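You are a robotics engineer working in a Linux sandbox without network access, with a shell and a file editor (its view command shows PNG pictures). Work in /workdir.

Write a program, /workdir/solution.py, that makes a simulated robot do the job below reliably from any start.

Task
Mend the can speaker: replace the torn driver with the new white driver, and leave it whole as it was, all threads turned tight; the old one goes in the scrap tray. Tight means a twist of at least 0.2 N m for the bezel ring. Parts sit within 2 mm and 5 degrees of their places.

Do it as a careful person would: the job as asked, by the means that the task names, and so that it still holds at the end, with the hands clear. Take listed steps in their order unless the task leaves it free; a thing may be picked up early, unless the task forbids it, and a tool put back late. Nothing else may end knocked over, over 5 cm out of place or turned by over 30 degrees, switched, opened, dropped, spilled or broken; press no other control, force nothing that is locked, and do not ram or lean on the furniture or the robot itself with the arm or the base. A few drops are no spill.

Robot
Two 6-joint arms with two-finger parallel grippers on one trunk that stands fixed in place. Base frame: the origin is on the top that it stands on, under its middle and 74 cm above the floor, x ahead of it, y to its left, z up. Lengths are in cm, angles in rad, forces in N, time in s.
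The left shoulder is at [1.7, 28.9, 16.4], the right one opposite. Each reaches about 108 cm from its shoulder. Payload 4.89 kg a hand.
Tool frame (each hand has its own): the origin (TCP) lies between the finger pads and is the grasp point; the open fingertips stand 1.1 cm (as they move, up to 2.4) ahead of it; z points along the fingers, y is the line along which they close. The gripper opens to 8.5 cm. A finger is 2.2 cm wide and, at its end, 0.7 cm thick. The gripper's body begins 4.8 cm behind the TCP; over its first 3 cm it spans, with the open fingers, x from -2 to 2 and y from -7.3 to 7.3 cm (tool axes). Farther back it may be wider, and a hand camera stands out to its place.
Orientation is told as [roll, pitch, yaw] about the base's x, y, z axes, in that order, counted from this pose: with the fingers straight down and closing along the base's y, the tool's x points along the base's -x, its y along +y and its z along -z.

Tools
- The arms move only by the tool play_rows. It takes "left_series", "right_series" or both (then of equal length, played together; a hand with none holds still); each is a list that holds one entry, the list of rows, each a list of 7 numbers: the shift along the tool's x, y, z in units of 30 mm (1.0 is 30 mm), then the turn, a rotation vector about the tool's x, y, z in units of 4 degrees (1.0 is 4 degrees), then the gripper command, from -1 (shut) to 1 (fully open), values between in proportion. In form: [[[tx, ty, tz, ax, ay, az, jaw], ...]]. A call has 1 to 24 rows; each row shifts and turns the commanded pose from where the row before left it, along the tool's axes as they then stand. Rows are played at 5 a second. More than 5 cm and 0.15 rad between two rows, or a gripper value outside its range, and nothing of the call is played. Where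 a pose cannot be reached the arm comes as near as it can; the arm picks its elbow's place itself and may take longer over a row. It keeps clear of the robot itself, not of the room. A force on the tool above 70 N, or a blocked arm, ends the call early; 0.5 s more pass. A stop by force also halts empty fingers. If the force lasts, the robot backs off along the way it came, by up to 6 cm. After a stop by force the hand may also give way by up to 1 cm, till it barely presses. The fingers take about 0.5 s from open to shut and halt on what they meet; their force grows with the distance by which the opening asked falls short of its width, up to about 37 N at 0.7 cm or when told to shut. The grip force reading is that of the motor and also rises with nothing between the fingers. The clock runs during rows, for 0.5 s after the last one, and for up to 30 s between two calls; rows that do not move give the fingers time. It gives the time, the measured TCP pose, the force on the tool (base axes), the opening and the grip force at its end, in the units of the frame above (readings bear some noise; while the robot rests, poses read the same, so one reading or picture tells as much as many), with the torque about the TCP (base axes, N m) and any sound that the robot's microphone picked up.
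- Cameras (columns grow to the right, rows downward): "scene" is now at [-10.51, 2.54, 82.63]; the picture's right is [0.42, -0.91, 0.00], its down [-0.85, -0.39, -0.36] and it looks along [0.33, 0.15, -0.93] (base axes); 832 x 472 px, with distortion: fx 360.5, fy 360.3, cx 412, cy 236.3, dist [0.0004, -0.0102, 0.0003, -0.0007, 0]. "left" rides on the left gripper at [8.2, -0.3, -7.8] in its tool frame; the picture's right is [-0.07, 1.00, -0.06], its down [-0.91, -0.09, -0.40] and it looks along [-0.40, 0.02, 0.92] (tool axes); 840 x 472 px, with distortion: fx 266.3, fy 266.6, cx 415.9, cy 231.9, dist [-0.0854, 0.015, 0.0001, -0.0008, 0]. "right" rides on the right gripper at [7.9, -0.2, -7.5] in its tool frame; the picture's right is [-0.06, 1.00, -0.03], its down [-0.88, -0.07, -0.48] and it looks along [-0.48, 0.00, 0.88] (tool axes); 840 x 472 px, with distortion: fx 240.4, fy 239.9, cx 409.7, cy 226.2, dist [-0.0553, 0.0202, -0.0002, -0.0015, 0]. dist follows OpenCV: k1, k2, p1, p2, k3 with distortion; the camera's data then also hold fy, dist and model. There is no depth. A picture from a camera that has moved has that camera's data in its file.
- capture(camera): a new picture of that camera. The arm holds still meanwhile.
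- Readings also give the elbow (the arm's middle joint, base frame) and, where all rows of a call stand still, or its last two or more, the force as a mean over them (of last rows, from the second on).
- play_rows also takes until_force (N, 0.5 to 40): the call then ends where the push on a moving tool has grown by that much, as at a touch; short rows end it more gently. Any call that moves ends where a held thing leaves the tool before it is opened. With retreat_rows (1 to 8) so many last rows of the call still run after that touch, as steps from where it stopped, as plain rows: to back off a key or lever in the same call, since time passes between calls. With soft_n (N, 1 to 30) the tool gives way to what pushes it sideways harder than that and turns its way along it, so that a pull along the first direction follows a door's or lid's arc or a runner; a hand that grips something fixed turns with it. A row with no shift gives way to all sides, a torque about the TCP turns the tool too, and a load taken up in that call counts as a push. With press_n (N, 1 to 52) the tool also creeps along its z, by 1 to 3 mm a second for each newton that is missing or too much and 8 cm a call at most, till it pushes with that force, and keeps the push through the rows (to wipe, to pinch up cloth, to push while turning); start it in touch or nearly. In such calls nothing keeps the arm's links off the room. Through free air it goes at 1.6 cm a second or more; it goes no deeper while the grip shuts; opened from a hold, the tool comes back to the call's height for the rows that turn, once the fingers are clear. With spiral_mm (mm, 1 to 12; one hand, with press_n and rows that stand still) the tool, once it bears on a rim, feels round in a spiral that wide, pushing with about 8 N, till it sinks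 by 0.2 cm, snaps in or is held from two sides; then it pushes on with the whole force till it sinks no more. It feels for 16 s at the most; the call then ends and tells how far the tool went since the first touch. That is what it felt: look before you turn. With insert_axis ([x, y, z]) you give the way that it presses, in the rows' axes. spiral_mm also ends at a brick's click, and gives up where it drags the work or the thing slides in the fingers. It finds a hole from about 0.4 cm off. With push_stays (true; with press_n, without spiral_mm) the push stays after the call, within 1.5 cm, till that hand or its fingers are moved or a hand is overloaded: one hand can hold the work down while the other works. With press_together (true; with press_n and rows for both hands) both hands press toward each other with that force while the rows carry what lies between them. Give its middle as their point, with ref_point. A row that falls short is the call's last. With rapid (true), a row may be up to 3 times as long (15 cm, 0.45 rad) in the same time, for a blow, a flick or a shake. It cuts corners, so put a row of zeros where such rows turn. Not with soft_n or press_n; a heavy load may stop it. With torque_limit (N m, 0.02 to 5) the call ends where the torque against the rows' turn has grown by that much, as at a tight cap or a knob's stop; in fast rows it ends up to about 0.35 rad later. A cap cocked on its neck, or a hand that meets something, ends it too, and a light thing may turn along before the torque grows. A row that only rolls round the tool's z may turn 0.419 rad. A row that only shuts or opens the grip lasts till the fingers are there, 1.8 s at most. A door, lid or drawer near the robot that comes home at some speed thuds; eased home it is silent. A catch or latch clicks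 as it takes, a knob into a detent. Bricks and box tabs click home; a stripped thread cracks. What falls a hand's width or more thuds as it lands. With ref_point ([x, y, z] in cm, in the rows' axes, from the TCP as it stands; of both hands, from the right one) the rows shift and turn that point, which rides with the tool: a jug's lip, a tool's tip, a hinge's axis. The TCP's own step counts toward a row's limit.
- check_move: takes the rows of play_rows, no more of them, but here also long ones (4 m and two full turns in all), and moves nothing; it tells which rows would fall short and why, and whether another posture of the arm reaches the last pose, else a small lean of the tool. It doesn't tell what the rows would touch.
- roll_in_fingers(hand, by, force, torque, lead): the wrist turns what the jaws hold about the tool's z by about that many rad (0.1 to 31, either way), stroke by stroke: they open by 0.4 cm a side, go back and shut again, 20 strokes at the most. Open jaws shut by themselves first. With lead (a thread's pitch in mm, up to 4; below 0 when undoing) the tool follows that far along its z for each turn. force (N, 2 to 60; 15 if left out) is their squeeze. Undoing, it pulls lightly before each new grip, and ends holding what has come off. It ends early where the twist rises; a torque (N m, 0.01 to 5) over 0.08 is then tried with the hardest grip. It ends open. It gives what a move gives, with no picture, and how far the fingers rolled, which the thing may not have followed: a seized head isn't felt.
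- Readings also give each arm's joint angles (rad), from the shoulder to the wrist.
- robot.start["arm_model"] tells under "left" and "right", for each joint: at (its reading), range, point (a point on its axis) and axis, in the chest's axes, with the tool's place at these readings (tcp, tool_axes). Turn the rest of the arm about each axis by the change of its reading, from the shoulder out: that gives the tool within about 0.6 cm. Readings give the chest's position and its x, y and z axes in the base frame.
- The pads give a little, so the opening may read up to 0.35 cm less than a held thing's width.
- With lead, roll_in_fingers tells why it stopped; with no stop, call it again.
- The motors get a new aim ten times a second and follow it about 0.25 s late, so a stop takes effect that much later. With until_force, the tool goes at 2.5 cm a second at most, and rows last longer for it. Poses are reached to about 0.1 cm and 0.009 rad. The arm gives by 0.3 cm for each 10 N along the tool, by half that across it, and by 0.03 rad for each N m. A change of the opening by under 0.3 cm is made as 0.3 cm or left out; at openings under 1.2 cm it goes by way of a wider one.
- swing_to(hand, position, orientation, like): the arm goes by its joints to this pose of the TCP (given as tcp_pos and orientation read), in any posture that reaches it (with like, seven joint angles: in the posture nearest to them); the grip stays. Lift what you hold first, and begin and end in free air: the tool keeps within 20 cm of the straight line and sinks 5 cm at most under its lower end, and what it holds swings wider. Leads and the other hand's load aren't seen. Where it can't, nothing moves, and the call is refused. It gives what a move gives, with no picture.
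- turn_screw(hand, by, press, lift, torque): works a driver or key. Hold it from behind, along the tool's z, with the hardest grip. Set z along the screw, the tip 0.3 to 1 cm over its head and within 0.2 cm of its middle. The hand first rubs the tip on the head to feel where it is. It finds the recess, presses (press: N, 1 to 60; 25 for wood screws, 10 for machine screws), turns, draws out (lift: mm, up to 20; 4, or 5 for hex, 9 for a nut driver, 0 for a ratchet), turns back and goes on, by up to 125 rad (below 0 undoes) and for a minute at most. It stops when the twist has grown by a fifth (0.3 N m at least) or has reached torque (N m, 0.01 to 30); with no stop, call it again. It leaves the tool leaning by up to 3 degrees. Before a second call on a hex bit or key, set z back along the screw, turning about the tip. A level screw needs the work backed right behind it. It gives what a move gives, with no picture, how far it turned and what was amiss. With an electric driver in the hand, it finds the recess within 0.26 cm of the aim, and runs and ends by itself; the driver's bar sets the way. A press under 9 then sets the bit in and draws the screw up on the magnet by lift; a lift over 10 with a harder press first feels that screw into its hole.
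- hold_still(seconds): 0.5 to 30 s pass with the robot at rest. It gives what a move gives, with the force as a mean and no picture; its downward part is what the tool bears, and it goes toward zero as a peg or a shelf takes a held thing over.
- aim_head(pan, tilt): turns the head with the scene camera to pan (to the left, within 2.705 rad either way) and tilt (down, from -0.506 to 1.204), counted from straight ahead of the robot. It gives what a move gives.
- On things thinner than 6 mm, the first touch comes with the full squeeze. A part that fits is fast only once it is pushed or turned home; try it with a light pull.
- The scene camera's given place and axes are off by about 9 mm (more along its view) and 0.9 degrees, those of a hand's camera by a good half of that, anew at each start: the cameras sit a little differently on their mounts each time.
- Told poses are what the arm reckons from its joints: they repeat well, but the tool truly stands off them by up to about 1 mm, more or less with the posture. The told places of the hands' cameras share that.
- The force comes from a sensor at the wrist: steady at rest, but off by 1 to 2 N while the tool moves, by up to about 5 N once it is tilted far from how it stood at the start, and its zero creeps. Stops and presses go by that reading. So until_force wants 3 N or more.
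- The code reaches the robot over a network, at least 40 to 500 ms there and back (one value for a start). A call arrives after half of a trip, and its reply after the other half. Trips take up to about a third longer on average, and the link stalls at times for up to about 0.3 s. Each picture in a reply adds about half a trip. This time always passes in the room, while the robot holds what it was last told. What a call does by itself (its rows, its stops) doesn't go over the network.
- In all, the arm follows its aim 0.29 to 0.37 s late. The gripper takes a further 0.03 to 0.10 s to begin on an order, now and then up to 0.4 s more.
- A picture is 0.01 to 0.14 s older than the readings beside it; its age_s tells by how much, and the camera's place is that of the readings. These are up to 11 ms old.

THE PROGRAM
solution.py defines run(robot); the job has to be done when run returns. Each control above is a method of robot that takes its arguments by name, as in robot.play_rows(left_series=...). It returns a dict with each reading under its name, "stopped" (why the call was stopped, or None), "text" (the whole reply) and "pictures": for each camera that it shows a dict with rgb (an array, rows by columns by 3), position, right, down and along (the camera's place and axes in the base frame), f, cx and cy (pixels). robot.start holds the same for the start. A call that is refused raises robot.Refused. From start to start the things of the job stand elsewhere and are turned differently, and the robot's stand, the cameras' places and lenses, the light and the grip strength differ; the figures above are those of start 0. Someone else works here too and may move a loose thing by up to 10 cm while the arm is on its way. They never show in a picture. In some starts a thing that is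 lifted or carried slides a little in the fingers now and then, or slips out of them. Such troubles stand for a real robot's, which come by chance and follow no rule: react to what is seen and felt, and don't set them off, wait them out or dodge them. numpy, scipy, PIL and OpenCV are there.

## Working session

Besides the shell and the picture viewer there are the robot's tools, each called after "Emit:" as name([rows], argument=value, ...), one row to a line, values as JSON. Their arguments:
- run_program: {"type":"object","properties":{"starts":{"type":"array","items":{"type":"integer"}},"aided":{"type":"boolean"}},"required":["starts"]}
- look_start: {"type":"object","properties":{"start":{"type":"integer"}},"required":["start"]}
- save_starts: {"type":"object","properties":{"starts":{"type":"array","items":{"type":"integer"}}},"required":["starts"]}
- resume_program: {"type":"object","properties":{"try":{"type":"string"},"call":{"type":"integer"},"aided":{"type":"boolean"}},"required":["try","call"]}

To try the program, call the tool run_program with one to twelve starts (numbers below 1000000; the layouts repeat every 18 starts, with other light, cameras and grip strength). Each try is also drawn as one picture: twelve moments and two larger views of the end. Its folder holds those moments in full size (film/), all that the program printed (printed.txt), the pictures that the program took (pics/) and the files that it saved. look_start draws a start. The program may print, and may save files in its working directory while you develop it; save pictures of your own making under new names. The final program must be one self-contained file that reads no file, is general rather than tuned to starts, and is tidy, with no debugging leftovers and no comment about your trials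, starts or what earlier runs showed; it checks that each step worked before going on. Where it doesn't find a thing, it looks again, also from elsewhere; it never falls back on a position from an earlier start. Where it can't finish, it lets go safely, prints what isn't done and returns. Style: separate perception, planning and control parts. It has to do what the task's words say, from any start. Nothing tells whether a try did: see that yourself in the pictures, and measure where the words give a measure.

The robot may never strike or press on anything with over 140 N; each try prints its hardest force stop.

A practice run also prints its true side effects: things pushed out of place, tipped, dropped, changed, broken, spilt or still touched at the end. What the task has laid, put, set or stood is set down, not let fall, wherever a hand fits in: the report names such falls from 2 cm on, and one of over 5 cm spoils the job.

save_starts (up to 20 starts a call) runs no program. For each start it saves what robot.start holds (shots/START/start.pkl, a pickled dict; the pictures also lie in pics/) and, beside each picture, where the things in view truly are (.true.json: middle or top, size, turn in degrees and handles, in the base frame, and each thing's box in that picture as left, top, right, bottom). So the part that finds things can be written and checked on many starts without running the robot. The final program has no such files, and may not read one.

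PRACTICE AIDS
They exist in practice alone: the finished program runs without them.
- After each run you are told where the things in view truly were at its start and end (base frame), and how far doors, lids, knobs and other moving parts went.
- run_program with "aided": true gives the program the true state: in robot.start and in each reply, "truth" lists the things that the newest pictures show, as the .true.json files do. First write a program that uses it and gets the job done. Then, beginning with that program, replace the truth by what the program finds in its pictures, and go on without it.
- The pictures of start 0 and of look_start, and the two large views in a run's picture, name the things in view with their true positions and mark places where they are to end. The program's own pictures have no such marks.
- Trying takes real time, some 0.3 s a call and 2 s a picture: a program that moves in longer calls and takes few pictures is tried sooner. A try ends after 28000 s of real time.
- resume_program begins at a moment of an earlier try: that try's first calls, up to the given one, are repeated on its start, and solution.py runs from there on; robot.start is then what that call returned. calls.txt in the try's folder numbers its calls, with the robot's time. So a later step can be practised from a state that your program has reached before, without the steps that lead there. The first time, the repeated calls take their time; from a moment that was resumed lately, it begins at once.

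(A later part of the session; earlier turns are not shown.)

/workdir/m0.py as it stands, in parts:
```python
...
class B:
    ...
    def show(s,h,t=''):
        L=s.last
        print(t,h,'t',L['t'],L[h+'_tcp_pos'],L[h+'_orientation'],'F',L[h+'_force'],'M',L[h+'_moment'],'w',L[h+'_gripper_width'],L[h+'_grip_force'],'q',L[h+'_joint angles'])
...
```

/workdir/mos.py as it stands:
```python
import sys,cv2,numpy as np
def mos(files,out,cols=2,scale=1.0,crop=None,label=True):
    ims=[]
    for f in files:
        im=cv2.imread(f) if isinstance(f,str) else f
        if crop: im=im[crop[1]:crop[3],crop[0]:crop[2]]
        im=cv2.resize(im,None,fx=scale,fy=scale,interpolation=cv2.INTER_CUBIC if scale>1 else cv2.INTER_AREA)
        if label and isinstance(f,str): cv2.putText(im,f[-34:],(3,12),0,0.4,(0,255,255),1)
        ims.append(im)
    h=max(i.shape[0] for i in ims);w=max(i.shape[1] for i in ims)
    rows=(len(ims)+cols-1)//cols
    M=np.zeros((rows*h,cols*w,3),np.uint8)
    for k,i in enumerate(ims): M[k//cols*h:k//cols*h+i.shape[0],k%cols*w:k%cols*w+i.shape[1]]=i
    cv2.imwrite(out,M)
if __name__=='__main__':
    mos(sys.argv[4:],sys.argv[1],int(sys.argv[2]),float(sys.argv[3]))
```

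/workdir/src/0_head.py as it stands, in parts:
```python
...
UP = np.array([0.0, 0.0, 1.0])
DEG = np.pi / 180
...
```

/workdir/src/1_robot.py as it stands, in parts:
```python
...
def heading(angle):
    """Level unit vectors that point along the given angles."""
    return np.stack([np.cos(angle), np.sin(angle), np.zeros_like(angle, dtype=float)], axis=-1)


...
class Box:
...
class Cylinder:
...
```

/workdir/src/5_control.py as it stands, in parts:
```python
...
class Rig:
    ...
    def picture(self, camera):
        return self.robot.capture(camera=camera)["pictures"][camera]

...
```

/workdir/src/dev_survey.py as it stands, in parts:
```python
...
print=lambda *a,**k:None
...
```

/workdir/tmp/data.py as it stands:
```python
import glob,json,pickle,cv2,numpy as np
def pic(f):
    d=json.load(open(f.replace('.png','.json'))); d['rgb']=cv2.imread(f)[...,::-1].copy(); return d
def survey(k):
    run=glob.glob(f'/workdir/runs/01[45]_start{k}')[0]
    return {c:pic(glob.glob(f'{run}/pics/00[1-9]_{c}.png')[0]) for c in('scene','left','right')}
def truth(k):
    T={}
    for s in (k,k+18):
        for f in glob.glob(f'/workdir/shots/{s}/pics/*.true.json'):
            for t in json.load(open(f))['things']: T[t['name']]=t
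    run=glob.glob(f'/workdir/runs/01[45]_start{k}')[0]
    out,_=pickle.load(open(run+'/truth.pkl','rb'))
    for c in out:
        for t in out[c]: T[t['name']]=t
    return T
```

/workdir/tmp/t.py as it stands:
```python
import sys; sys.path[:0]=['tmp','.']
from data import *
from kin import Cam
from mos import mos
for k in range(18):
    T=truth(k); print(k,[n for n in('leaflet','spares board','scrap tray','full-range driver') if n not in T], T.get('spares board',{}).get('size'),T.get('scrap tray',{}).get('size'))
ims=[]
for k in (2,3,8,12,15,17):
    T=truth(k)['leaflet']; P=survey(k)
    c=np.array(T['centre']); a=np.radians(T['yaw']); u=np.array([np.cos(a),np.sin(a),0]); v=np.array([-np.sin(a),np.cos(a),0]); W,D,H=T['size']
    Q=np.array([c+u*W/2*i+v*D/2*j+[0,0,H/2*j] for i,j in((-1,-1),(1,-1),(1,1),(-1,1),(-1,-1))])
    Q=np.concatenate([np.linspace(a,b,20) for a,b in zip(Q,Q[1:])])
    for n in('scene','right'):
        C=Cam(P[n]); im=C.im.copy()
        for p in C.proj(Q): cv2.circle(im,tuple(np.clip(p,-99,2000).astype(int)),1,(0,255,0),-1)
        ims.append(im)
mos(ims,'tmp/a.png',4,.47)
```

View /workdir/tmp/a.png

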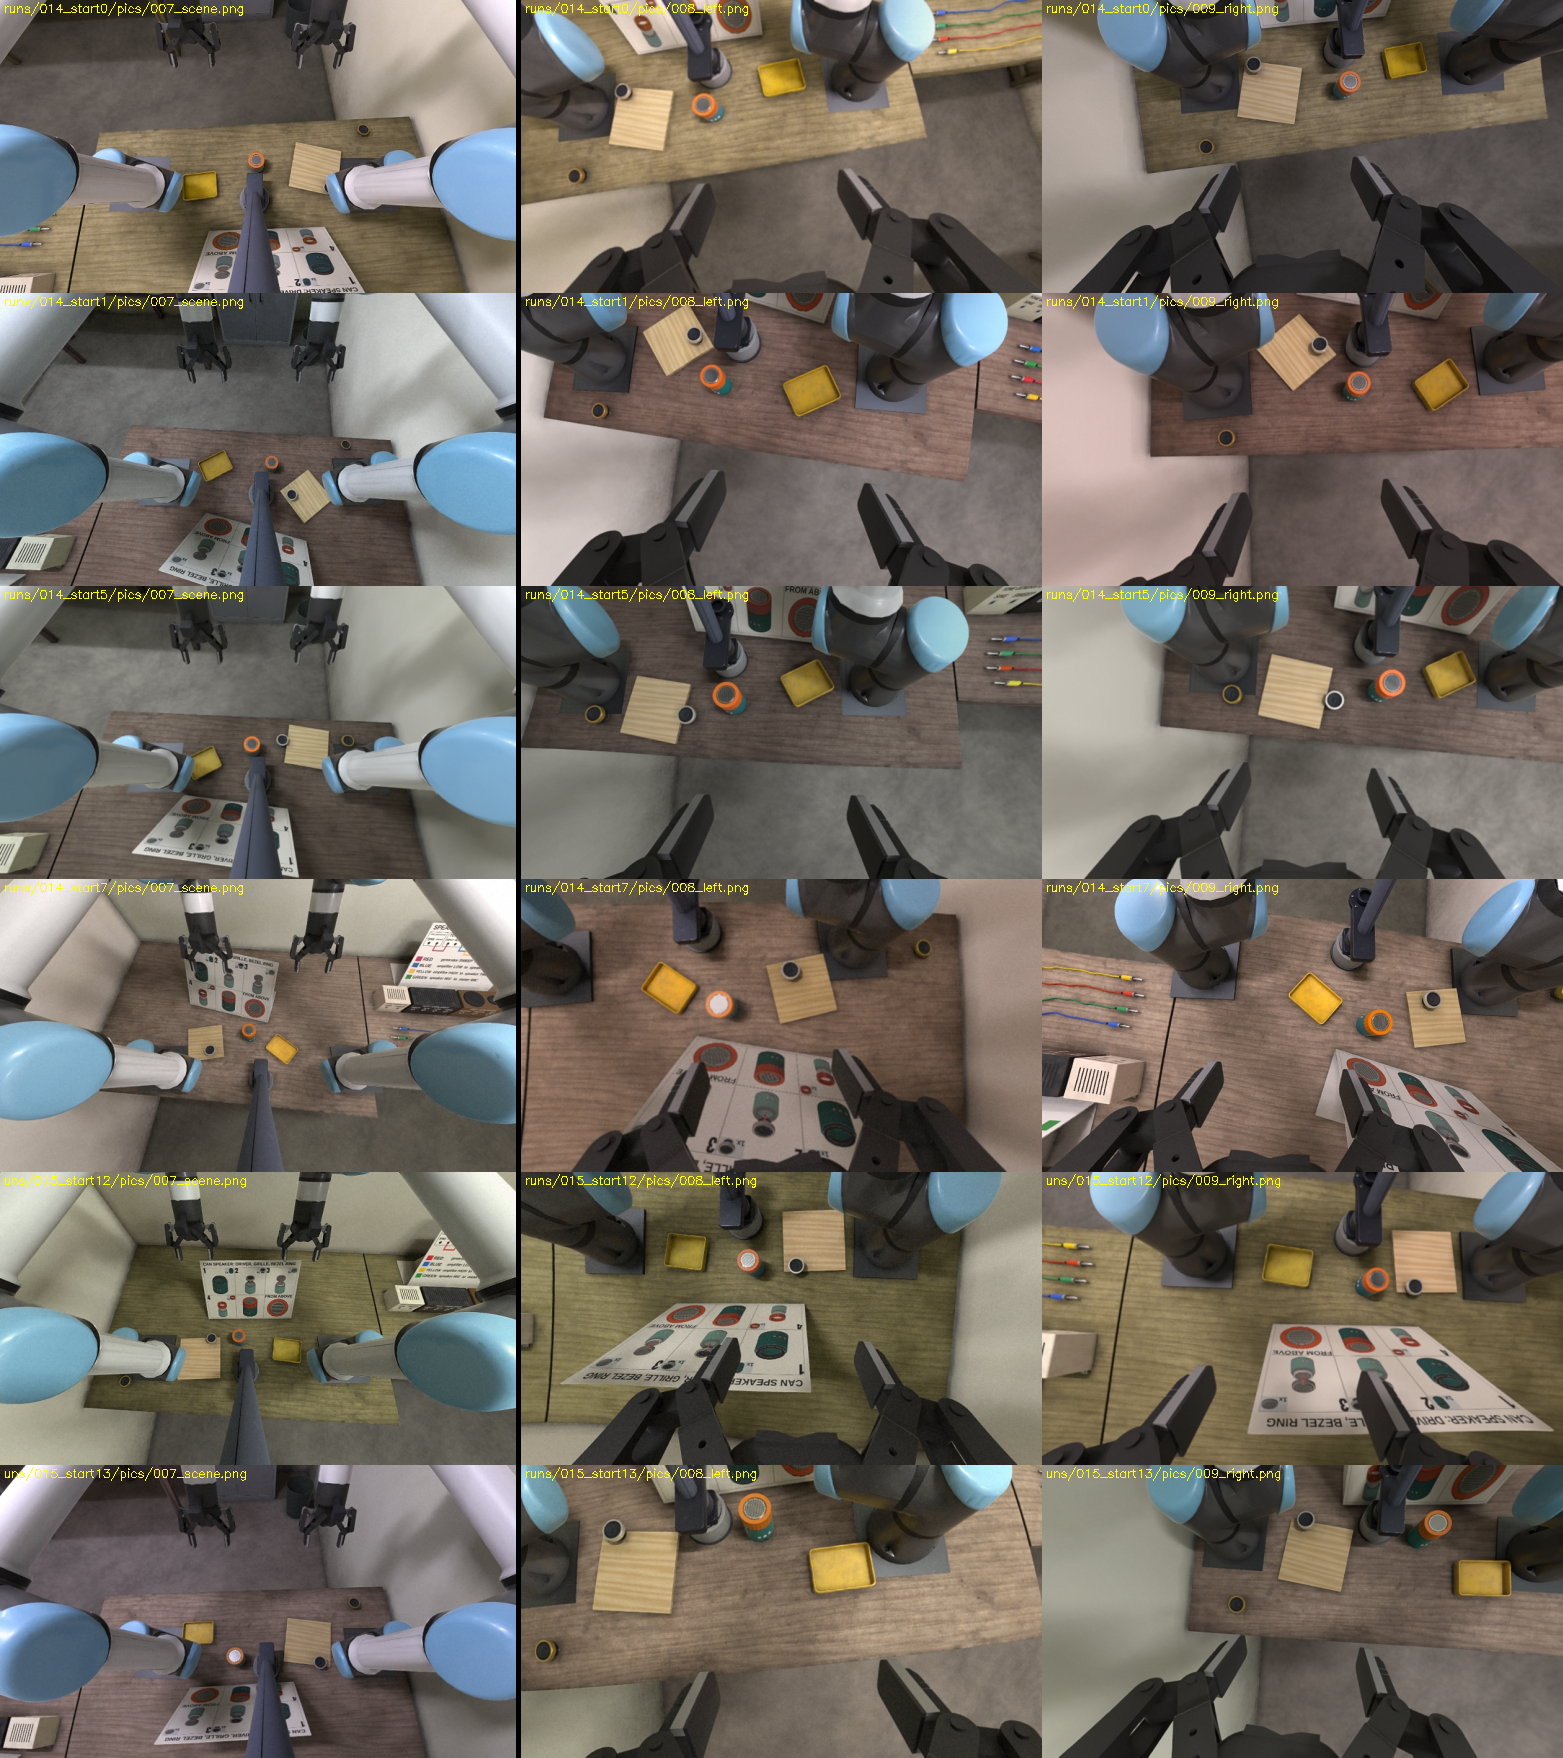

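```bash
cd /workdir; for d in runs/01[45]_*; do echo $d $(ls $d/pics | grep png); done; cat runs/014_start2/calls.txt | cut -c1-100; du -sh runs; df -h /workdir | tail -1
```

```text
runs/014_start0 000_left.png 000_right.png 000_scene.png 007_scene.png 008_left.png 009_right.png
runs/014_start1 000_left.png 000_right.png 000_scene.png 007_scene.png 008_left.png 009_right.png
runs/014_start2 000_left.png 000_right.png 000_scene.png 007_scene.png 008_left.png 009_right.png
runs/014_start3 000_left.png 000_right.png 000_scene.png 007_scene.png 008_left.png 009_right.png
runs/014_start4 000_left.png 000_right.png 000_scene.png 007_scene.png 008_left.png 009_right.png
runs/014_start5 000_left.png 000_right.png 000_scene.png 007_scene.png 008_left.png 009_right.png
runs/014_start6 000_left.png 000_right.png 000_scene.png 007_scene.png 008_left.png 009_right.png
runs/014_start7 000_left.png 000_right.png 000_scene.png 007_scene.png 008_left.png 009_right.png
runs/014_start8 000_left.png 000_right.png 000_scene.png 007_scene.png 008_left.png 009_right.png
runs/015_start10 000_left.png 000_right.png 000_scene.png 007_scene.png 008_left.png 009_right.png
runs/015_start11 000_left.png 000_right.png 000_scene.png 007_scene.png 008_left.png 009_right.png
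runs/015_start12 000_left.png 000_right.png 000_scene.png 007_scene.png 008_left.png 009_right.png
runs/015_start13 000_left.png 000_right.png 000_scene.png 007_scene.png 008_left.png 009_right.png
runs/015_start14 000_left.png 000_right.png 000_scene.png 007_scene.png 008_left.png 009_right.png
runs/015_start15 000_left.png 000_right.png 000_scene.png 008_scene.png 009_left.png 010_right.png
runs/015_start16 000_left.png 000_right.png 000_scene.png 007_scene.png 008_left.png 009_right.png
runs/015_start17 000_left.png 000_right.png 000_scene.png 007_scene.png 008_left.png 009_right.png
runs/015_start9 000_left.png 000_right.png 000_scene.png 007_scene.png 008_left.png 009_right.png
1 1.2 s aim_head
2 2.9 s play_rows
3 4.0 s play_rows
4 6.1 s play_rows
5 8.2 s play_rows
6 8.2 s capture
7 8.4 s capture
8 8.5 s capture
228M	runs
/dev/vda        252G  1.8G   80G   3% /
```

```bash
cd /workdir; sed -i "s|glob.glob(f'{run}/pics/00\[1-9\]_{c}.png')\[0\]|sorted(glob.glob(f'{run}/pics/*_{c}.png'))[-1]|" tmp/data.py; python3 tmp/t.py | tail -1
```

```text
17 ['full-range driver'] [16.7, 16.7, 0.8] [12.0, 9.3, 1.9]
```

View /workdir/tmp/a.png

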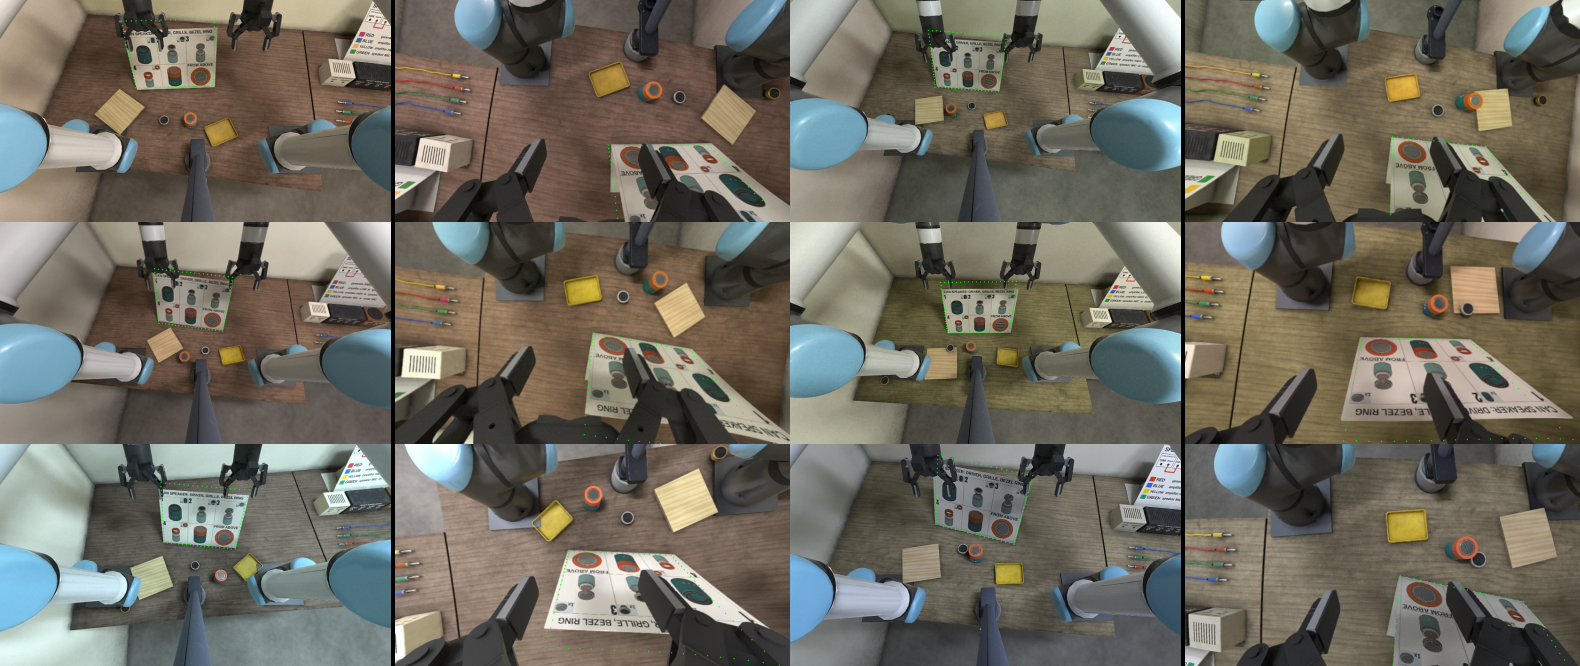

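```bash
cd /workdir/src; cat > 2_things.py <<'E'
# ======================================================================================
# Models of the things.  A thing's place is the array [x, y, z, yaw, scale] of its foot.
# ======================================================================================

@dataclass(frozen=True)
class Rim:
    """A circular edge with more of a colour cue inside than outside (less, if weight < 0).

    It shows at the height `near` where the wall faces the camera and at `far` elsewhere;
    NaN stands for a side on which it does not show.
    """
    radius: float
    near: float
    far: float
    cue: str
    weight: float = 1.0


@dataclass(frozen=True)
class Round:
    """An upright round part, at scale 1."""
    name: str
    radius: float
    height: float
    rims: tuple
    seat: float = 0.0          # height of its foot in the whole speaker
    grip_height: float = 0.0   # where the pads press on it
    tip_height: float = 0.0    # how far down the fingertips may reach

    def edges(self, places, eye, count):
        outward = heading(np.linspace(0, 2 * np.pi, count, endpoint=False))
        foot, scale = places[:, None, :3], places[:, None, 4:]
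        facing = ((eye - places[:, :3]) @ outward.T)[..., None] / scale
        for rim in self.rims:
            height = np.where(facing > rim.radius, rim.near, rim.far)
            yield foot + scale * (rim.radius * outward + height * UP), outward, rim.cue, rim.weight

    def solid(self, place):
        return Cylinder(place[:3], self.radius * place[4], self.height * place[4])


@dataclass(frozen=True)
class Panel:
    """A rectangular face whose middle is at the given height; it may lean up toward its yaw."""
    name: str
    length: float
    width: float
    height: float
    cue: str
    lean: float = 0.0

    @property
    def radius(self):
        return np.hypot(self.length, self.width) / 2

    def axes(self, yaw):
        along = np.cos(self.lean) * heading(yaw) + np.sin(self.lean) * UP
        return along, heading(yaw + np.pi / 2)

    def edges(self, places, eye, count):
        along, across = self.axes(places[:, None, 3])
        foot, scale = places[:, None, :3], places[:, None, 4:]
        spread = np.linspace(-0.42, 0.42, count // 4)[:, None]
        for outward, depth, side in ((along, self.length, across * self.width), (across, self.width, along * self.length)):
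            for sign in (-1, 1):
                points = foot + scale * (self.height * UP + sign * outward * depth / 2 + spread * side)
                yield points, sign * outward, self.cue, 1.0

    def solid(self, place):
        along, across = self.axes(place[3])
        normal = np.cross(along, across)
        half = np.array([self.length, self.width, 2 * self.height]) * place[4] / 2
        return Box(place[:3] + half[2] * (UP - normal), half, np.c_[along, across, normal])


DRIVER_RIMS = (Rim(1.83, 2.6, 2.6, "light", -1.0),)
WHITE_DRIVER = Round("white driver", 2.18, 2.6, DRIVER_RIMS, seat=3.9, grip_height=2.3, tip_height=1.95)
TORN_DRIVER = replace(WHITE_DRIVER, name="torn driver")
SPARE_DRIVER = replace(WHITE_DRIVER, name="spare driver")
GRILLE = Round("grille", 2.39, 1.3, (Rim(1.55, 1.3, 1.3, "mesh"),), seat=6.2, grip_height=0.5, tip_height=0.15)
RING = Round("bezel ring", 2.79, 2.4, (Rim(2.76, 0.0, 2.4, "orange"), Rim(1.93, 2.4, np.nan, "orange", -1.0)),
             seat=5.1, grip_height=1.6, tip_height=0.3)
CAN = Round("can", 2.75, 5.7, (Rim(2.75, 0.0, 5.05, "teal"), Rim(2.42, 5.05, np.nan, "teal", -1.0)),
            grip_height=2.6, tip_height=1.1)
SPEAKER = replace(CAN, name="speaker", height=7.5, rims=(
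    Rim(2.76, 5.1, 7.5, "orange"), Rim(1.93, 7.5, 7.5, "orange", -1.0), Rim(2.75, 0.0, np.nan, "teal")))
TRAY = Panel("scrap tray", 12.4, 9.5, 1.9, "yellow")
BOARD = Panel("spares board", 17.0, 17.0, 0.9, "light")
LEAFLET = Panel("leaflet", 31.0, 40.5, 12.7, "paper", lean=55 * DEG)


E
cat > 3_see.py <<'E'
# ======================================================================================
# Perception
# ======================================================================================

def colour_cues(rgb):
    """Maps that rise by about one or more across the edge of a thing of that colour."""
    red, green, blue = cv2.split(np.log(rgb + 8))
    light = (red + green + blue) / 3
    grain = np.abs(light - cv2.GaussianBlur(light, (0, 0), 1.5))
    return {"orange": np.minimum(red - green, green - blue) / 0.2,
            "teal": (np.minimum(green, blue) - red) / 0.4,
            "yellow": (green - blue - np.abs(red - green)) / 0.4,
            "light": light / 0.4,
            "paper": (2 * blue - light) / 0.5,
            "mesh": cv2.GaussianBlur(grain, (0, 0), 2.0) / 0.04}


class View:
    """A picture with its camera; `fix` is the mount's error as a turn and a shift in camera axes."""

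    def __init__(self, picture, fix=np.zeros(6)):
        self.lens = picture
        self.rgb = cv2.GaussianBlur(np.asarray(picture["rgb"], np.float32), (0, 0), 0.6)
        self.cues = colour_cues(self.rgb)
        told_axes = np.array([picture["right"], picture["down"], picture["along"]], float).T
        self.axes = told_axes @ Rotation.from_rotvec(fix[:3]).as_matrix()
        self.eye = np.array(picture["position"], float) + told_axes @ fix[3:]

    def project(self, points):
        x, y, depth = np.moveaxis(((points - self.eye) @ self.axes).astype(np.float32), -1, 0)
        depth = np.where(depth > 0.35 * np.hypot(x, y), depth, np.float32(np.nan))
        x, y = x / depth, y / depth
        k1, k2, p1, p2, k3 = map(float, self.lens.get("dist", np.zeros(5)))
        r2 = x * x + y * y
        stretch = 1 + r2 * (k1 + r2 * (k2 + r2 * k3)) + 2 * (p1 * y + p2 * x)
        return (self.lens["cx"] + self.lens["f"] * (x * stretch + p2 * r2),
                self.lens["cy"] + self.lens.get("fy", self.lens["f"]) * (y * stretch + p1 * r2))

    def sample(self, image, points):
        """The image's values at the points; NaN where they are out of the picture."""
        columns, rows = (np.nan_to_num(pixels, nan=-9).astype(np.float32) for pixels in self.project(points))
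        return cv2.remap(image, columns, rows, cv2.INTER_LINEAR, borderValue=(np.nan,) * 3)

    def likeness(self, shape, places, reach):
        """For each place, how well the colours on both sides of the shape's edges agree: up to 1."""
        total = weights = 0
        for points, outward, cue, weight in shape.edges(places, self.eye, 32):
            inner, outer = (self.sample(self.cues[cue], points + step * outward) for step in (-reach, reach))
            total += weight * np.nan_to_num(np.tanh(inner - outer)).mean(axis=1)
            weights += abs(weight) * np.isfinite(points[..., 2]).mean(axis=1)
        return total / np.maximum(weights, 1e-6)


def lattice(spread, step):
    """All combinations of whole steps within plus or minus the spread."""
    counts = np.floor(np.asarray(spread) / step + 1e-6)
    axes = [np.arange(-count, count + 1) for count in counts]
    return np.stack(np.meshgrid(*axes, indexing="ij"), axis=-1).reshape(-1, len(counts)) * step


def scan(view, shape, guess, spread, reach):
    """Likeness of the shape on a lattice of places round the guess."""
    step = reach * np.array([1, 1, 1, 1 / shape.radius, 0.5 / shape.radius])
    places = guess + lattice(spread, step)
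    chunks = np.array_split(places, 1 + len(places) // 1000)
    return places, np.concatenate([view.likeness(shape, chunk, reach) for chunk in chunks])


def peaks(places, scores, count):
    """The best few places that lie well apart."""
    for _ in range(count):
        best = places[np.argmax(scores)]
        yield best
        scores = np.where(np.linalg.norm(places[:, :2] - best[:2], axis=1) < 3, -np.inf, scores)


def match(view, shape, guess, spread, reach):
    places, scores = scan(view, shape, guess, spread, reach)
    return places[np.argmax(scores)], scores.max()


E
cd ..; cat > tmp/t.py <<'E'
import sys,time; sys.path[:0]=['tmp','.']
from data import *
exec(''.join(open(f'src/{n}.py').read() for n in('0_head','1_robot','2_things','3_see')))
np.set_printoptions(precision=1,suppress=True,linewidth=200)
for k in range(18):
    T=truth(k); V={c:View(p) for c,p in survey(k).items()}
    t=time.time()
    for shape,name,g,sp,reach in((LEAFLET,'leaflet',[40,0,0,0,1],[15,25,0,.6,0],1.5),(LEAFLET,'leaflet',[-22,0,0,np.pi,1],[12,25,0,.6,0],1.5),(TRAY,'scrap',[14,0,0,0,1],[22,42,0,1.57,0],1.2),(BOARD,'spares board',[14,0,0,0,1],[22,42,0,.78,0],1.2)):
        s=''
        for c,v in V.items():
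            p,sc=match(v,shape,np.array(g,float),sp,reach)
            p,sc2=match(v,shape,p,[1.5,1.5,0,1.5/shape.radius,.08],.4)
            s+=' |%5.1f %5.1f %4.0f %.2f (%.2f %.2f)'%(p[0],p[1],p[3]/DEG,p[4],sc,sc2)
        tt=T.get(name,{}); print('%2d %-7s'%(k,name[:7]),s,tt.get('centre',tt.get('top',[]))[:2],tt.get('yaw'))
print(time.time()-t)
E
python3 tmp/t.py
```

```text
 0 leaflet  | 41.5   5.6    6 1.02 (0.20 0.17) | 43.4  10.1    2 1.02 (0.26 0.24) | 38.2 -10.1   -4 0.99 (0.31 0.20) [] None
 0 leaflet  |-17.5  -4.5  182 1.02 (0.55 0.51) |-19.8  -6.0  183 1.01 (0.38 0.35) |-19.4  -9.7  184 0.96 (0.29 0.24) [] None
 0 scrap    |  6.4  20.0  -85 0.97 (0.98 0.97) |  4.0  19.2  -82 1.00 (0.97 0.95) |  4.4  18.4  -82 1.00 (0.98 0.97) [4.7, 19.8] 97.0
 0 spares   | 13.2 -22.8  -11 1.05 (0.79 0.77) | 11.2 -23.2  -11 1.03 (0.78 0.79) | 10.8 -23.6  -11 1.03 (0.81 0.85) [11.7, -22.9] 78.0
 1 leaflet  | 38.1   7.9   -4 1.05 (0.34 0.27) | 40.0  18.0   -4 1.02 (0.33 0.33) | 39.6  20.2   -3 1.00 (0.33 0.24) [] None
 1 leaflet  |-19.8   4.5  166 1.02 (0.31 0.30) |-11.1 -19.5  198 0.96 (0.22 0.14) |-21.7   4.2  166 1.05 (0.21 0.23) [] None
 1 scrap    | 10.8  20.8  -62 1.05 (0.92 0.89) | 13.2  20.0  -62 1.03 (0.97 0.98) | 12.8  19.2  -62 1.05 (0.95 0.97) [12.4, 20.3] 118.0
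 1 spares   | -1.6 -18.8   36 0.93 (0.79 0.88) |  0.4 -18.4   36 0.93 (0.84 0.93) | -0.4 -19.2   36 0.93 (0.84 0.83) [] None
 2 leaflet  | 39.6  10.5  -18 0.96 (0.48 0.26) | 44.1  11.2    3 0.98 (0.56 0.52) | 43.4  12.8    2 1.00 (0.51 0.41) [44.2, 11.0] -88.0
 2 leaflet  |-11.2 -19.8  177 0.98 (0.24 0.19) |-11.1  25.2  175 0.96 (0.22 0.19) |-13.0  23.6  177 1.02 (0.26 0.22) [44.2, 11.0] -88.0
 2 scrap    | 11.6 -11.2  -67 1.03 (0.90 0.90) | 13.6  -9.2  -67 1.00 (0.93 0.93) | 12.8 -10.0  -67 1.00 (0.92 0.91) [12.9, -10.4] -67.0
 2 spares   | 22.0  35.6  -36 0.98 (0.92 0.93) | 23.2  36.4  -36 0.97 (0.90 0.95) | 22.4  37.2  -34 0.98 (0.93 0.93) [23.3, 36.8] -126.0
 3 leaflet  | 46.4   5.6   -4 1.01 (0.46 0.52) | 45.7   6.0   -6 1.02 (0.40 0.39) | 44.1   4.5    3 0.95 (0.44 0.34) [46.2, 6.1] -95.0
 3 leaflet  |-16.4 -19.9  173 1.02 (0.24 0.19) |-13.0  20.6  177 0.98 (0.19 0.16) |-12.2  23.3  174 1.02 (0.32 0.23) [46.2, 6.1] -95.0
 3 scrap    | 16.0 -10.0  -76 1.00 (0.79 0.72) | 16.0  -9.2  -79 1.00 (0.87 0.88) | 16.0 -10.4  -79 1.00 (0.88 0.86) [15.7, -9.9] -78.0
 3 spares   | 22.8  28.8   10 0.97 (0.85 0.92) | 22.4  30.0    8 0.98 (0.87 0.93) | 22.8  29.6    8 0.98 (0.79 0.80) [22.4, 29.9] -81.0
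 4 leaflet  | 34.0  21.4   -4 1.00 (0.20 0.14) | 45.6  15.0    1 1.03 (0.30 0.32) | 48.2 -19.9    0 0.98 (0.25 0.22) [] None
 4 leaflet  |-19.8   0.0  191 1.01 (0.49 0.53) |-19.8   1.1  192 0.97 (0.29 0.31) |-21.3   0.8  191 1.02 (0.36 0.39) [] None
 4 scrap    |  4.4  20.0   44 0.97 (0.87 0.79) |  4.8  22.0   41 0.97 (0.97 0.92) |  4.4  20.8   41 1.00 (0.94 0.84) [3.9, 21.9] 42.0
 4 spares   | 11.2 -19.6   -8 0.97 (0.65 0.73) | 10.8 -17.2   -8 0.95 (0.69 0.76) | 10.0 -18.8   -8 0.98 (0.74 0.85) [10.2, -19.0] 83.0
 5 leaflet  | 37.7   6.7   -2 1.02 (0.29 0.29) | 49.8  10.5   -3 1.04 (0.30 0.27) | 33.2 -23.3  -16 0.98 (0.30 0.23) [] None
 5 leaflet  |-17.2  10.5  173 1.05 (0.53 0.46) |-17.2   7.5  173 0.98 (0.38 0.38) |-13.8  23.7  174 0.94 (0.30 0.22) [] None
 5 scrap    |  6.8  22.0  -62 1.03 (0.78 0.65) |  7.6  21.6  -62 1.05 (0.91 0.84) |  8.0  20.4  -62 1.03 (0.93 0.88) [7.2, 22.5] 118.0
 5 spares   | 14.0 -21.2  -10 1.05 (0.85 0.78) | 14.4 -22.8  -10 1.07 (0.94 0.87) | 14.8 -21.6  -10 1.03 (0.94 0.89) [] None
 6 leaflet  | 44.2  -4.8   -7 1.01 (0.28 0.25) | 31.4   6.0   -7 1.04 (0.25 0.26) | 45.6 -20.6   -3 1.01 (0.32 0.27) [] None
 6 leaflet  |-14.5  -0.4  174 1.02 (0.45 0.45) |-14.5  -0.7  175 0.99 (0.45 0.41) |-15.6  -0.7  173 1.02 (0.29 0.26) [] None
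 6 scrap    | 14.8  18.8   79 1.00 (0.87 0.83) | 14.8  18.4   79 0.97 (0.81 0.77) | 14.8  18.0   79 1.03 (0.93 0.86) [14.5, 19.3] 79.0
 6 spares   | 12.8 -17.6   -2 1.03 (0.80 0.87) | 12.8 -16.8   -2 1.00 (0.93 0.89) | 12.4 -18.4   -2 1.05 (0.91 0.92) [12.2, -17.4] 88.0
 7 leaflet  | 40.8  13.9  -14 1.02 (0.51 0.44) | 28.7  21.4   25 1.02 (0.37 0.26) | 29.9  -8.6    9 0.98 (0.38 0.28) [42.4, 14.1] -105.0
 7 leaflet  | -9.2 -19.1  189 0.95 (0.24 0.13) |-10.8 -20.6  186 1.03 (0.16 0.15) | -8.8  18.7  184 0.98 (0.27 0.22) [42.4, 14.1] -105.0
 7 scrap    | 13.2  -9.6   50 0.97 (0.90 0.84) | 15.2  -8.4   53 0.97 (0.97 0.96) | 14.0 -10.0   53 0.95 (0.98 0.96) [14.5, -9.6] -129.0
 7 spares   | 16.4  25.2    8 0.93 (0.52 0.68) | 17.6  26.0    8 0.93 (0.52 0.82) | 16.4  24.4    8 0.93 (0.47 0.82) [17.6, 26.1] -82.0
 8 leaflet  | 41.2   5.6   -9 1.07 (0.69 0.55) | 40.4   4.5   -8 1.04 (0.54 0.48) | 39.3   6.0   -8 1.06 (0.58 0.47) [40.1, 5.6] -98.0
 8 leaflet  |-20.5  12.7  191 0.93 (0.24 0.21) |-15.6   8.6  173 0.92 (0.23 0.20) |-17.2  24.4  176 0.96 (0.25 0.18) [40.1, 5.6] -98.0
 8 scrap    | 12.0 -17.2  -79 1.05 (0.94 0.92) | 12.8 -17.2  -79 1.03 (0.96 0.96) | 12.0 -18.0  -79 1.03 (0.98 0.96) [12.2, -17.4] -78.0
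 8 spares   | 18.8  22.0   32 0.95 (0.92 0.91) | 19.2  20.4   32 0.93 (0.89 0.94) | 17.2  21.2   32 0.95 (0.89 0.91) [18.3, 21.3] -57.0
 9 leaflet  | 33.2   5.3   -3 1.03 (0.65 0.55) | 36.7   4.1   -5 1.06 (0.51 0.46) | 37.8   4.5   -2 1.05 (0.37 0.37) [37.1, 4.8] -95.0
 9 leaflet  |-20.9 -17.2  185 0.98 (0.31 0.23) |-24.7  19.5  192 1.07 (0.25 0.16) |-23.9  24.0  185 0.99 (0.27 0.26) [37.1, 4.8] -95.0
 9 scrap    |  9.6 -21.2  -79 1.00 (0.95 0.90) | 10.8 -20.8  -82 1.00 (0.99 0.99) | 10.8 -22.0  -82 1.00 (1.00 0.99) [10.3, -21.7] -81.0
 9 spares   | 12.4  23.6   25 0.98 (0.86 0.85) | 13.6  22.4   23 0.95 (0.92 0.95) | 13.6  22.8   23 0.98 (0.95 0.95) [13.2, 23.1] -66.0
10 leaflet  | 42.6  -6.8   -4 0.96 (0.31 0.21) | 31.3   5.2   -7 1.02 (0.33 0.30) | 39.2  20.6    3 0.92 (0.32 0.31) [] None
10 leaflet  |-16.8  -3.4  176 1.02 (0.55 0.49) |-16.4  -4.5  176 0.98 (0.30 0.29) |-19.4  -8.2  182 0.98 (0.30 0.20) [] None
10 scrap    | 10.8  18.0  -65 1.03 (0.91 0.91) | 10.4  16.8  -65 0.97 (0.98 0.98) |  9.2  16.4  -65 1.03 (0.95 0.94) [9.0, 17.3] 116.0
10 spares   | 12.8 -22.0  -21 0.93 (0.77 0.81) | 12.8 -21.6  -21 0.93 (0.84 0.87) | 11.2 -22.8  -21 0.93 (0.87 0.94) [11.3, -23.1] 69.0
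11 leaflet  | 35.8  -9.3   -9 1.00 (0.78 0.60) | 38.1 -12.0   -9 1.01 (0.42 0.42) | 25.4 -12.0   32 0.98 (0.45 0.32) [39.0, -12.1] -99.0
11 leaflet  |-17.9 -16.1  175 1.04 (0.29 0.22) |-16.3   7.1  181 0.94 (0.23 0.23) |-17.1  22.8  180 0.92 (0.33 0.29) [39.0, -12.1] -99.0
11 scrap    | 10.0 -25.2  -91 0.97 (0.71 0.68) | 10.8 -26.4   88 1.00 (0.97 0.94) | 10.8 -27.6   88 1.00 (0.99 0.96) [10.1, -28.1] -90.0
11 spares   | 18.0  21.6   10 0.93 (0.87 0.90) | 18.0  19.2   10 0.93 (0.76 0.92) | 18.4  20.4   10 0.97 (0.90 0.92) [18.0, 19.8] -81.0
12 leaflet  | 29.5  -1.9    1 0.95 (0.57 0.64) | 30.2  -0.7    6 0.92 (0.45 0.38) | 33.3  -1.1    1 1.01 (0.52 0.51) [33.5, -1.3] -89.0
12 leaflet  |-14.2 -19.5  182 1.02 (0.27 0.17) |-13.3 -20.2  202 1.02 (0.24 0.17) |-17.9  -8.2  181 1.01 (0.22 0.13) [33.5, -1.3] -89.0
12 scrap    |  8.4 -17.6   82 1.00 (0.80 0.76) | 10.0 -16.4   82 1.03 (0.84 0.85) |  9.6 -18.0   85 1.03 (0.85 0.75) [9.4, -17.8] -97.0
12 spares   |  5.2  20.0    2 1.03 (0.69 0.68) |  6.4  20.4    4 1.05 (0.87 0.87) |  5.6  20.0    4 1.07 (0.80 0.86) [5.7, 20.5] -87.0
13 leaflet  | 42.2   7.9    1 0.98 (0.31 0.27) | 27.6  20.6   11 0.98 (0.22 0.18) | 49.3 -24.0    2 0.96 (0.29 0.24) [] None
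13 leaflet  |-15.3   9.4  183 1.00 (0.45 0.45) |-16.4   9.4  181 0.96 (0.26 0.26) |-13.4   7.2  183 0.95 (0.24 0.24) [] None
13 scrap    | 13.6  28.0  -88 1.00 (0.83 0.71) | 12.8  28.4  -88 1.00 (0.87 0.90) | 14.8  25.2  -85 1.03 (0.89 0.81) [13.5, 28.1] 93.0
13 spares   | 10.0 -16.0   -6 1.07 (0.60 0.69) |  9.2 -15.6   -8 1.05 (0.76 0.75) | 11.2 -18.0   -6 1.05 (0.72 0.78) [10.0, -17.0] 83.0
14 leaflet  | 36.6  23.3    7 0.99 (0.27 0.21) | 37.4  23.2    7 0.95 (0.27 0.28) | 35.1 -21.0  -23 1.02 (0.32 0.19) [] None
14 leaflet  |-14.9  -9.4  186 0.97 (0.50 0.42) |-14.9  -9.0  188 0.98 (0.31 0.35) |-15.6  -8.2  188 0.95 (0.35 0.40) [] None
14 scrap    |  6.4  14.4  -79 1.03 (0.95 0.93) |  7.2  15.6  -79 1.03 (0.94 0.92) |  6.4  15.2  -76 1.08 (0.89 0.91) [6.6, 15.4] 101.0
14 spares   | 11.6 -25.6   10 0.93 (0.59 0.71) | 12.4 -25.6   10 0.93 (0.82 0.85) | 12.0 -25.6   10 0.93 (0.71 0.89) [12.0, -25.6] 98.0
15 leaflet  | 36.7  -3.7   -6 1.02 (0.68 0.65) | 35.5  -3.4   -6 0.98 (0.59 0.50) | 35.9  -3.4   -6 1.03 (0.56 0.48) [36.4, -3.8] -96.0
15 leaflet  |-16.3 -18.7  175 1.02 (0.28 0.22) |-16.7 -10.8  183 0.93 (0.22 0.19) |-19.0  -8.3  183 1.00 (0.23 0.20) [36.4, -3.8] -96.0
15 scrap    | 14.4 -27.2  -50 1.03 (0.80 0.82) | 14.8 -26.0  -50 1.03 (0.92 0.94) | 14.0 -27.6  -53 1.03 (0.84 0.86) [14.3, -27.6] -51.0
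15 spares   |  9.6  21.6   21 1.02 (0.84 0.83) | 10.0  21.6   21 1.00 (0.94 0.96) |  9.6  22.0   21 1.05 (0.94 0.94) [9.8, 21.8] -69.0
16 leaflet  | 41.9   8.7   -6 1.01 (0.35 0.27) | 46.4  18.8   -2 1.00 (0.42 0.32) | 45.6  18.7   -8 0.94 (0.26 0.26) [] None
16 leaflet  |-19.0   0.0  168 1.02 (0.47 0.40) |-17.2   0.0  167 1.03 (0.41 0.37) |-16.4   1.2  168 1.01 (0.29 0.30) [] None
16 scrap    | 12.4  16.4   91 1.00 (0.96 0.94) | 15.6  17.2   91 1.00 (0.95 0.91) | 15.6  16.8   91 1.03 (0.92 0.89) [15.3, 17.8] 90.0
16 spares   | 10.0 -23.6   -6 0.98 (0.78 0.77) | 12.4 -23.6   -8 0.98 (0.86 0.85) | 12.4 -22.8   -8 0.97 (0.82 0.89) [12.4, -22.6] 83.0
17 leaflet  | 39.2   4.9  -15 0.95 (0.46 0.50) | 44.9   3.8  -15 1.02 (0.42 0.38) | 47.8 -19.1   -3 0.98 (0.30 0.22) [44.9, 3.9] -106.0
17 leaflet  |-17.9 -21.4  175 1.05 (0.21 0.17) |-12.6 -21.7  194 1.00 (0.20 0.17) |-11.8  21.8  169 0.94 (0.19 0.17) [44.9, 3.9] -106.0
17 scrap    | 15.2  -9.2   91 1.00 (0.96 0.96) | 16.4  -8.4  -88 0.97 (0.96 0.96) | 16.0 -10.0  -88 0.95 (0.95 0.97) [15.8, -9.4] -89.0
17 spares   | 20.8  30.0   10 0.98 (0.83 0.88) | 21.6  30.0   10 0.97 (0.82 0.89) | 21.2  28.0   10 0.95 (0.81 0.89) [21.3, 30.0] -81.0
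1.353623390197754
```

```bash
cd /workdir; cat > tmp/t.py <<'E'
import sys,time; sys.path[:0]=['tmp','.']
from data import *
from mos import mos
exec(''.join(open(f'src/{n}.py').read() for n in('0_head','1_robot','2_things','3_see')))
ims=[]
for k,c in ((3,'scene'),(12,'right'),(7,'scene'),(7,'left'),(15,'scene'),(1,'scene')):
    v=View(survey(k)[c])
    if k==1: C=np.array([-19.8,4.5,12.3]); a=166*DEG; W,D,H=41,18.8,25.9
    else: T=truth(k)['leaflet']; C=np.array(T['centre']); a=np.radians(T['yaw']+90); W,D,H=T['size']
    foot=C-heading(a)*D/2-UP*H/2; al=np.cos(55*DEG)*heading(a)+np.sin(55*DEG)*UP; ac=heading(a+np.pi/2)
    A,B=np.meshgrid(np.arange(25,-25,-.1),np.arange(34,-4,-.1))
    im=np.nan_to_num(v.sample(v.rgb,foot+(A[...,None]*ac+B[...,None]*al)*W/40.5))[...,::-1].astype(np.uint8).copy()
    for x in range(50,500,100): cv2.line(im,(x,0),(x,380),(0,255,0),1)
    for y in range(40,380,100): cv2.line(im,(0,y),(500,y),(0,255,0),1)
    ims.append(im)
mos(ims,'tmp/a.png',3,.9)
E
python3 tmp/t.py
```

```text
(no output)
```

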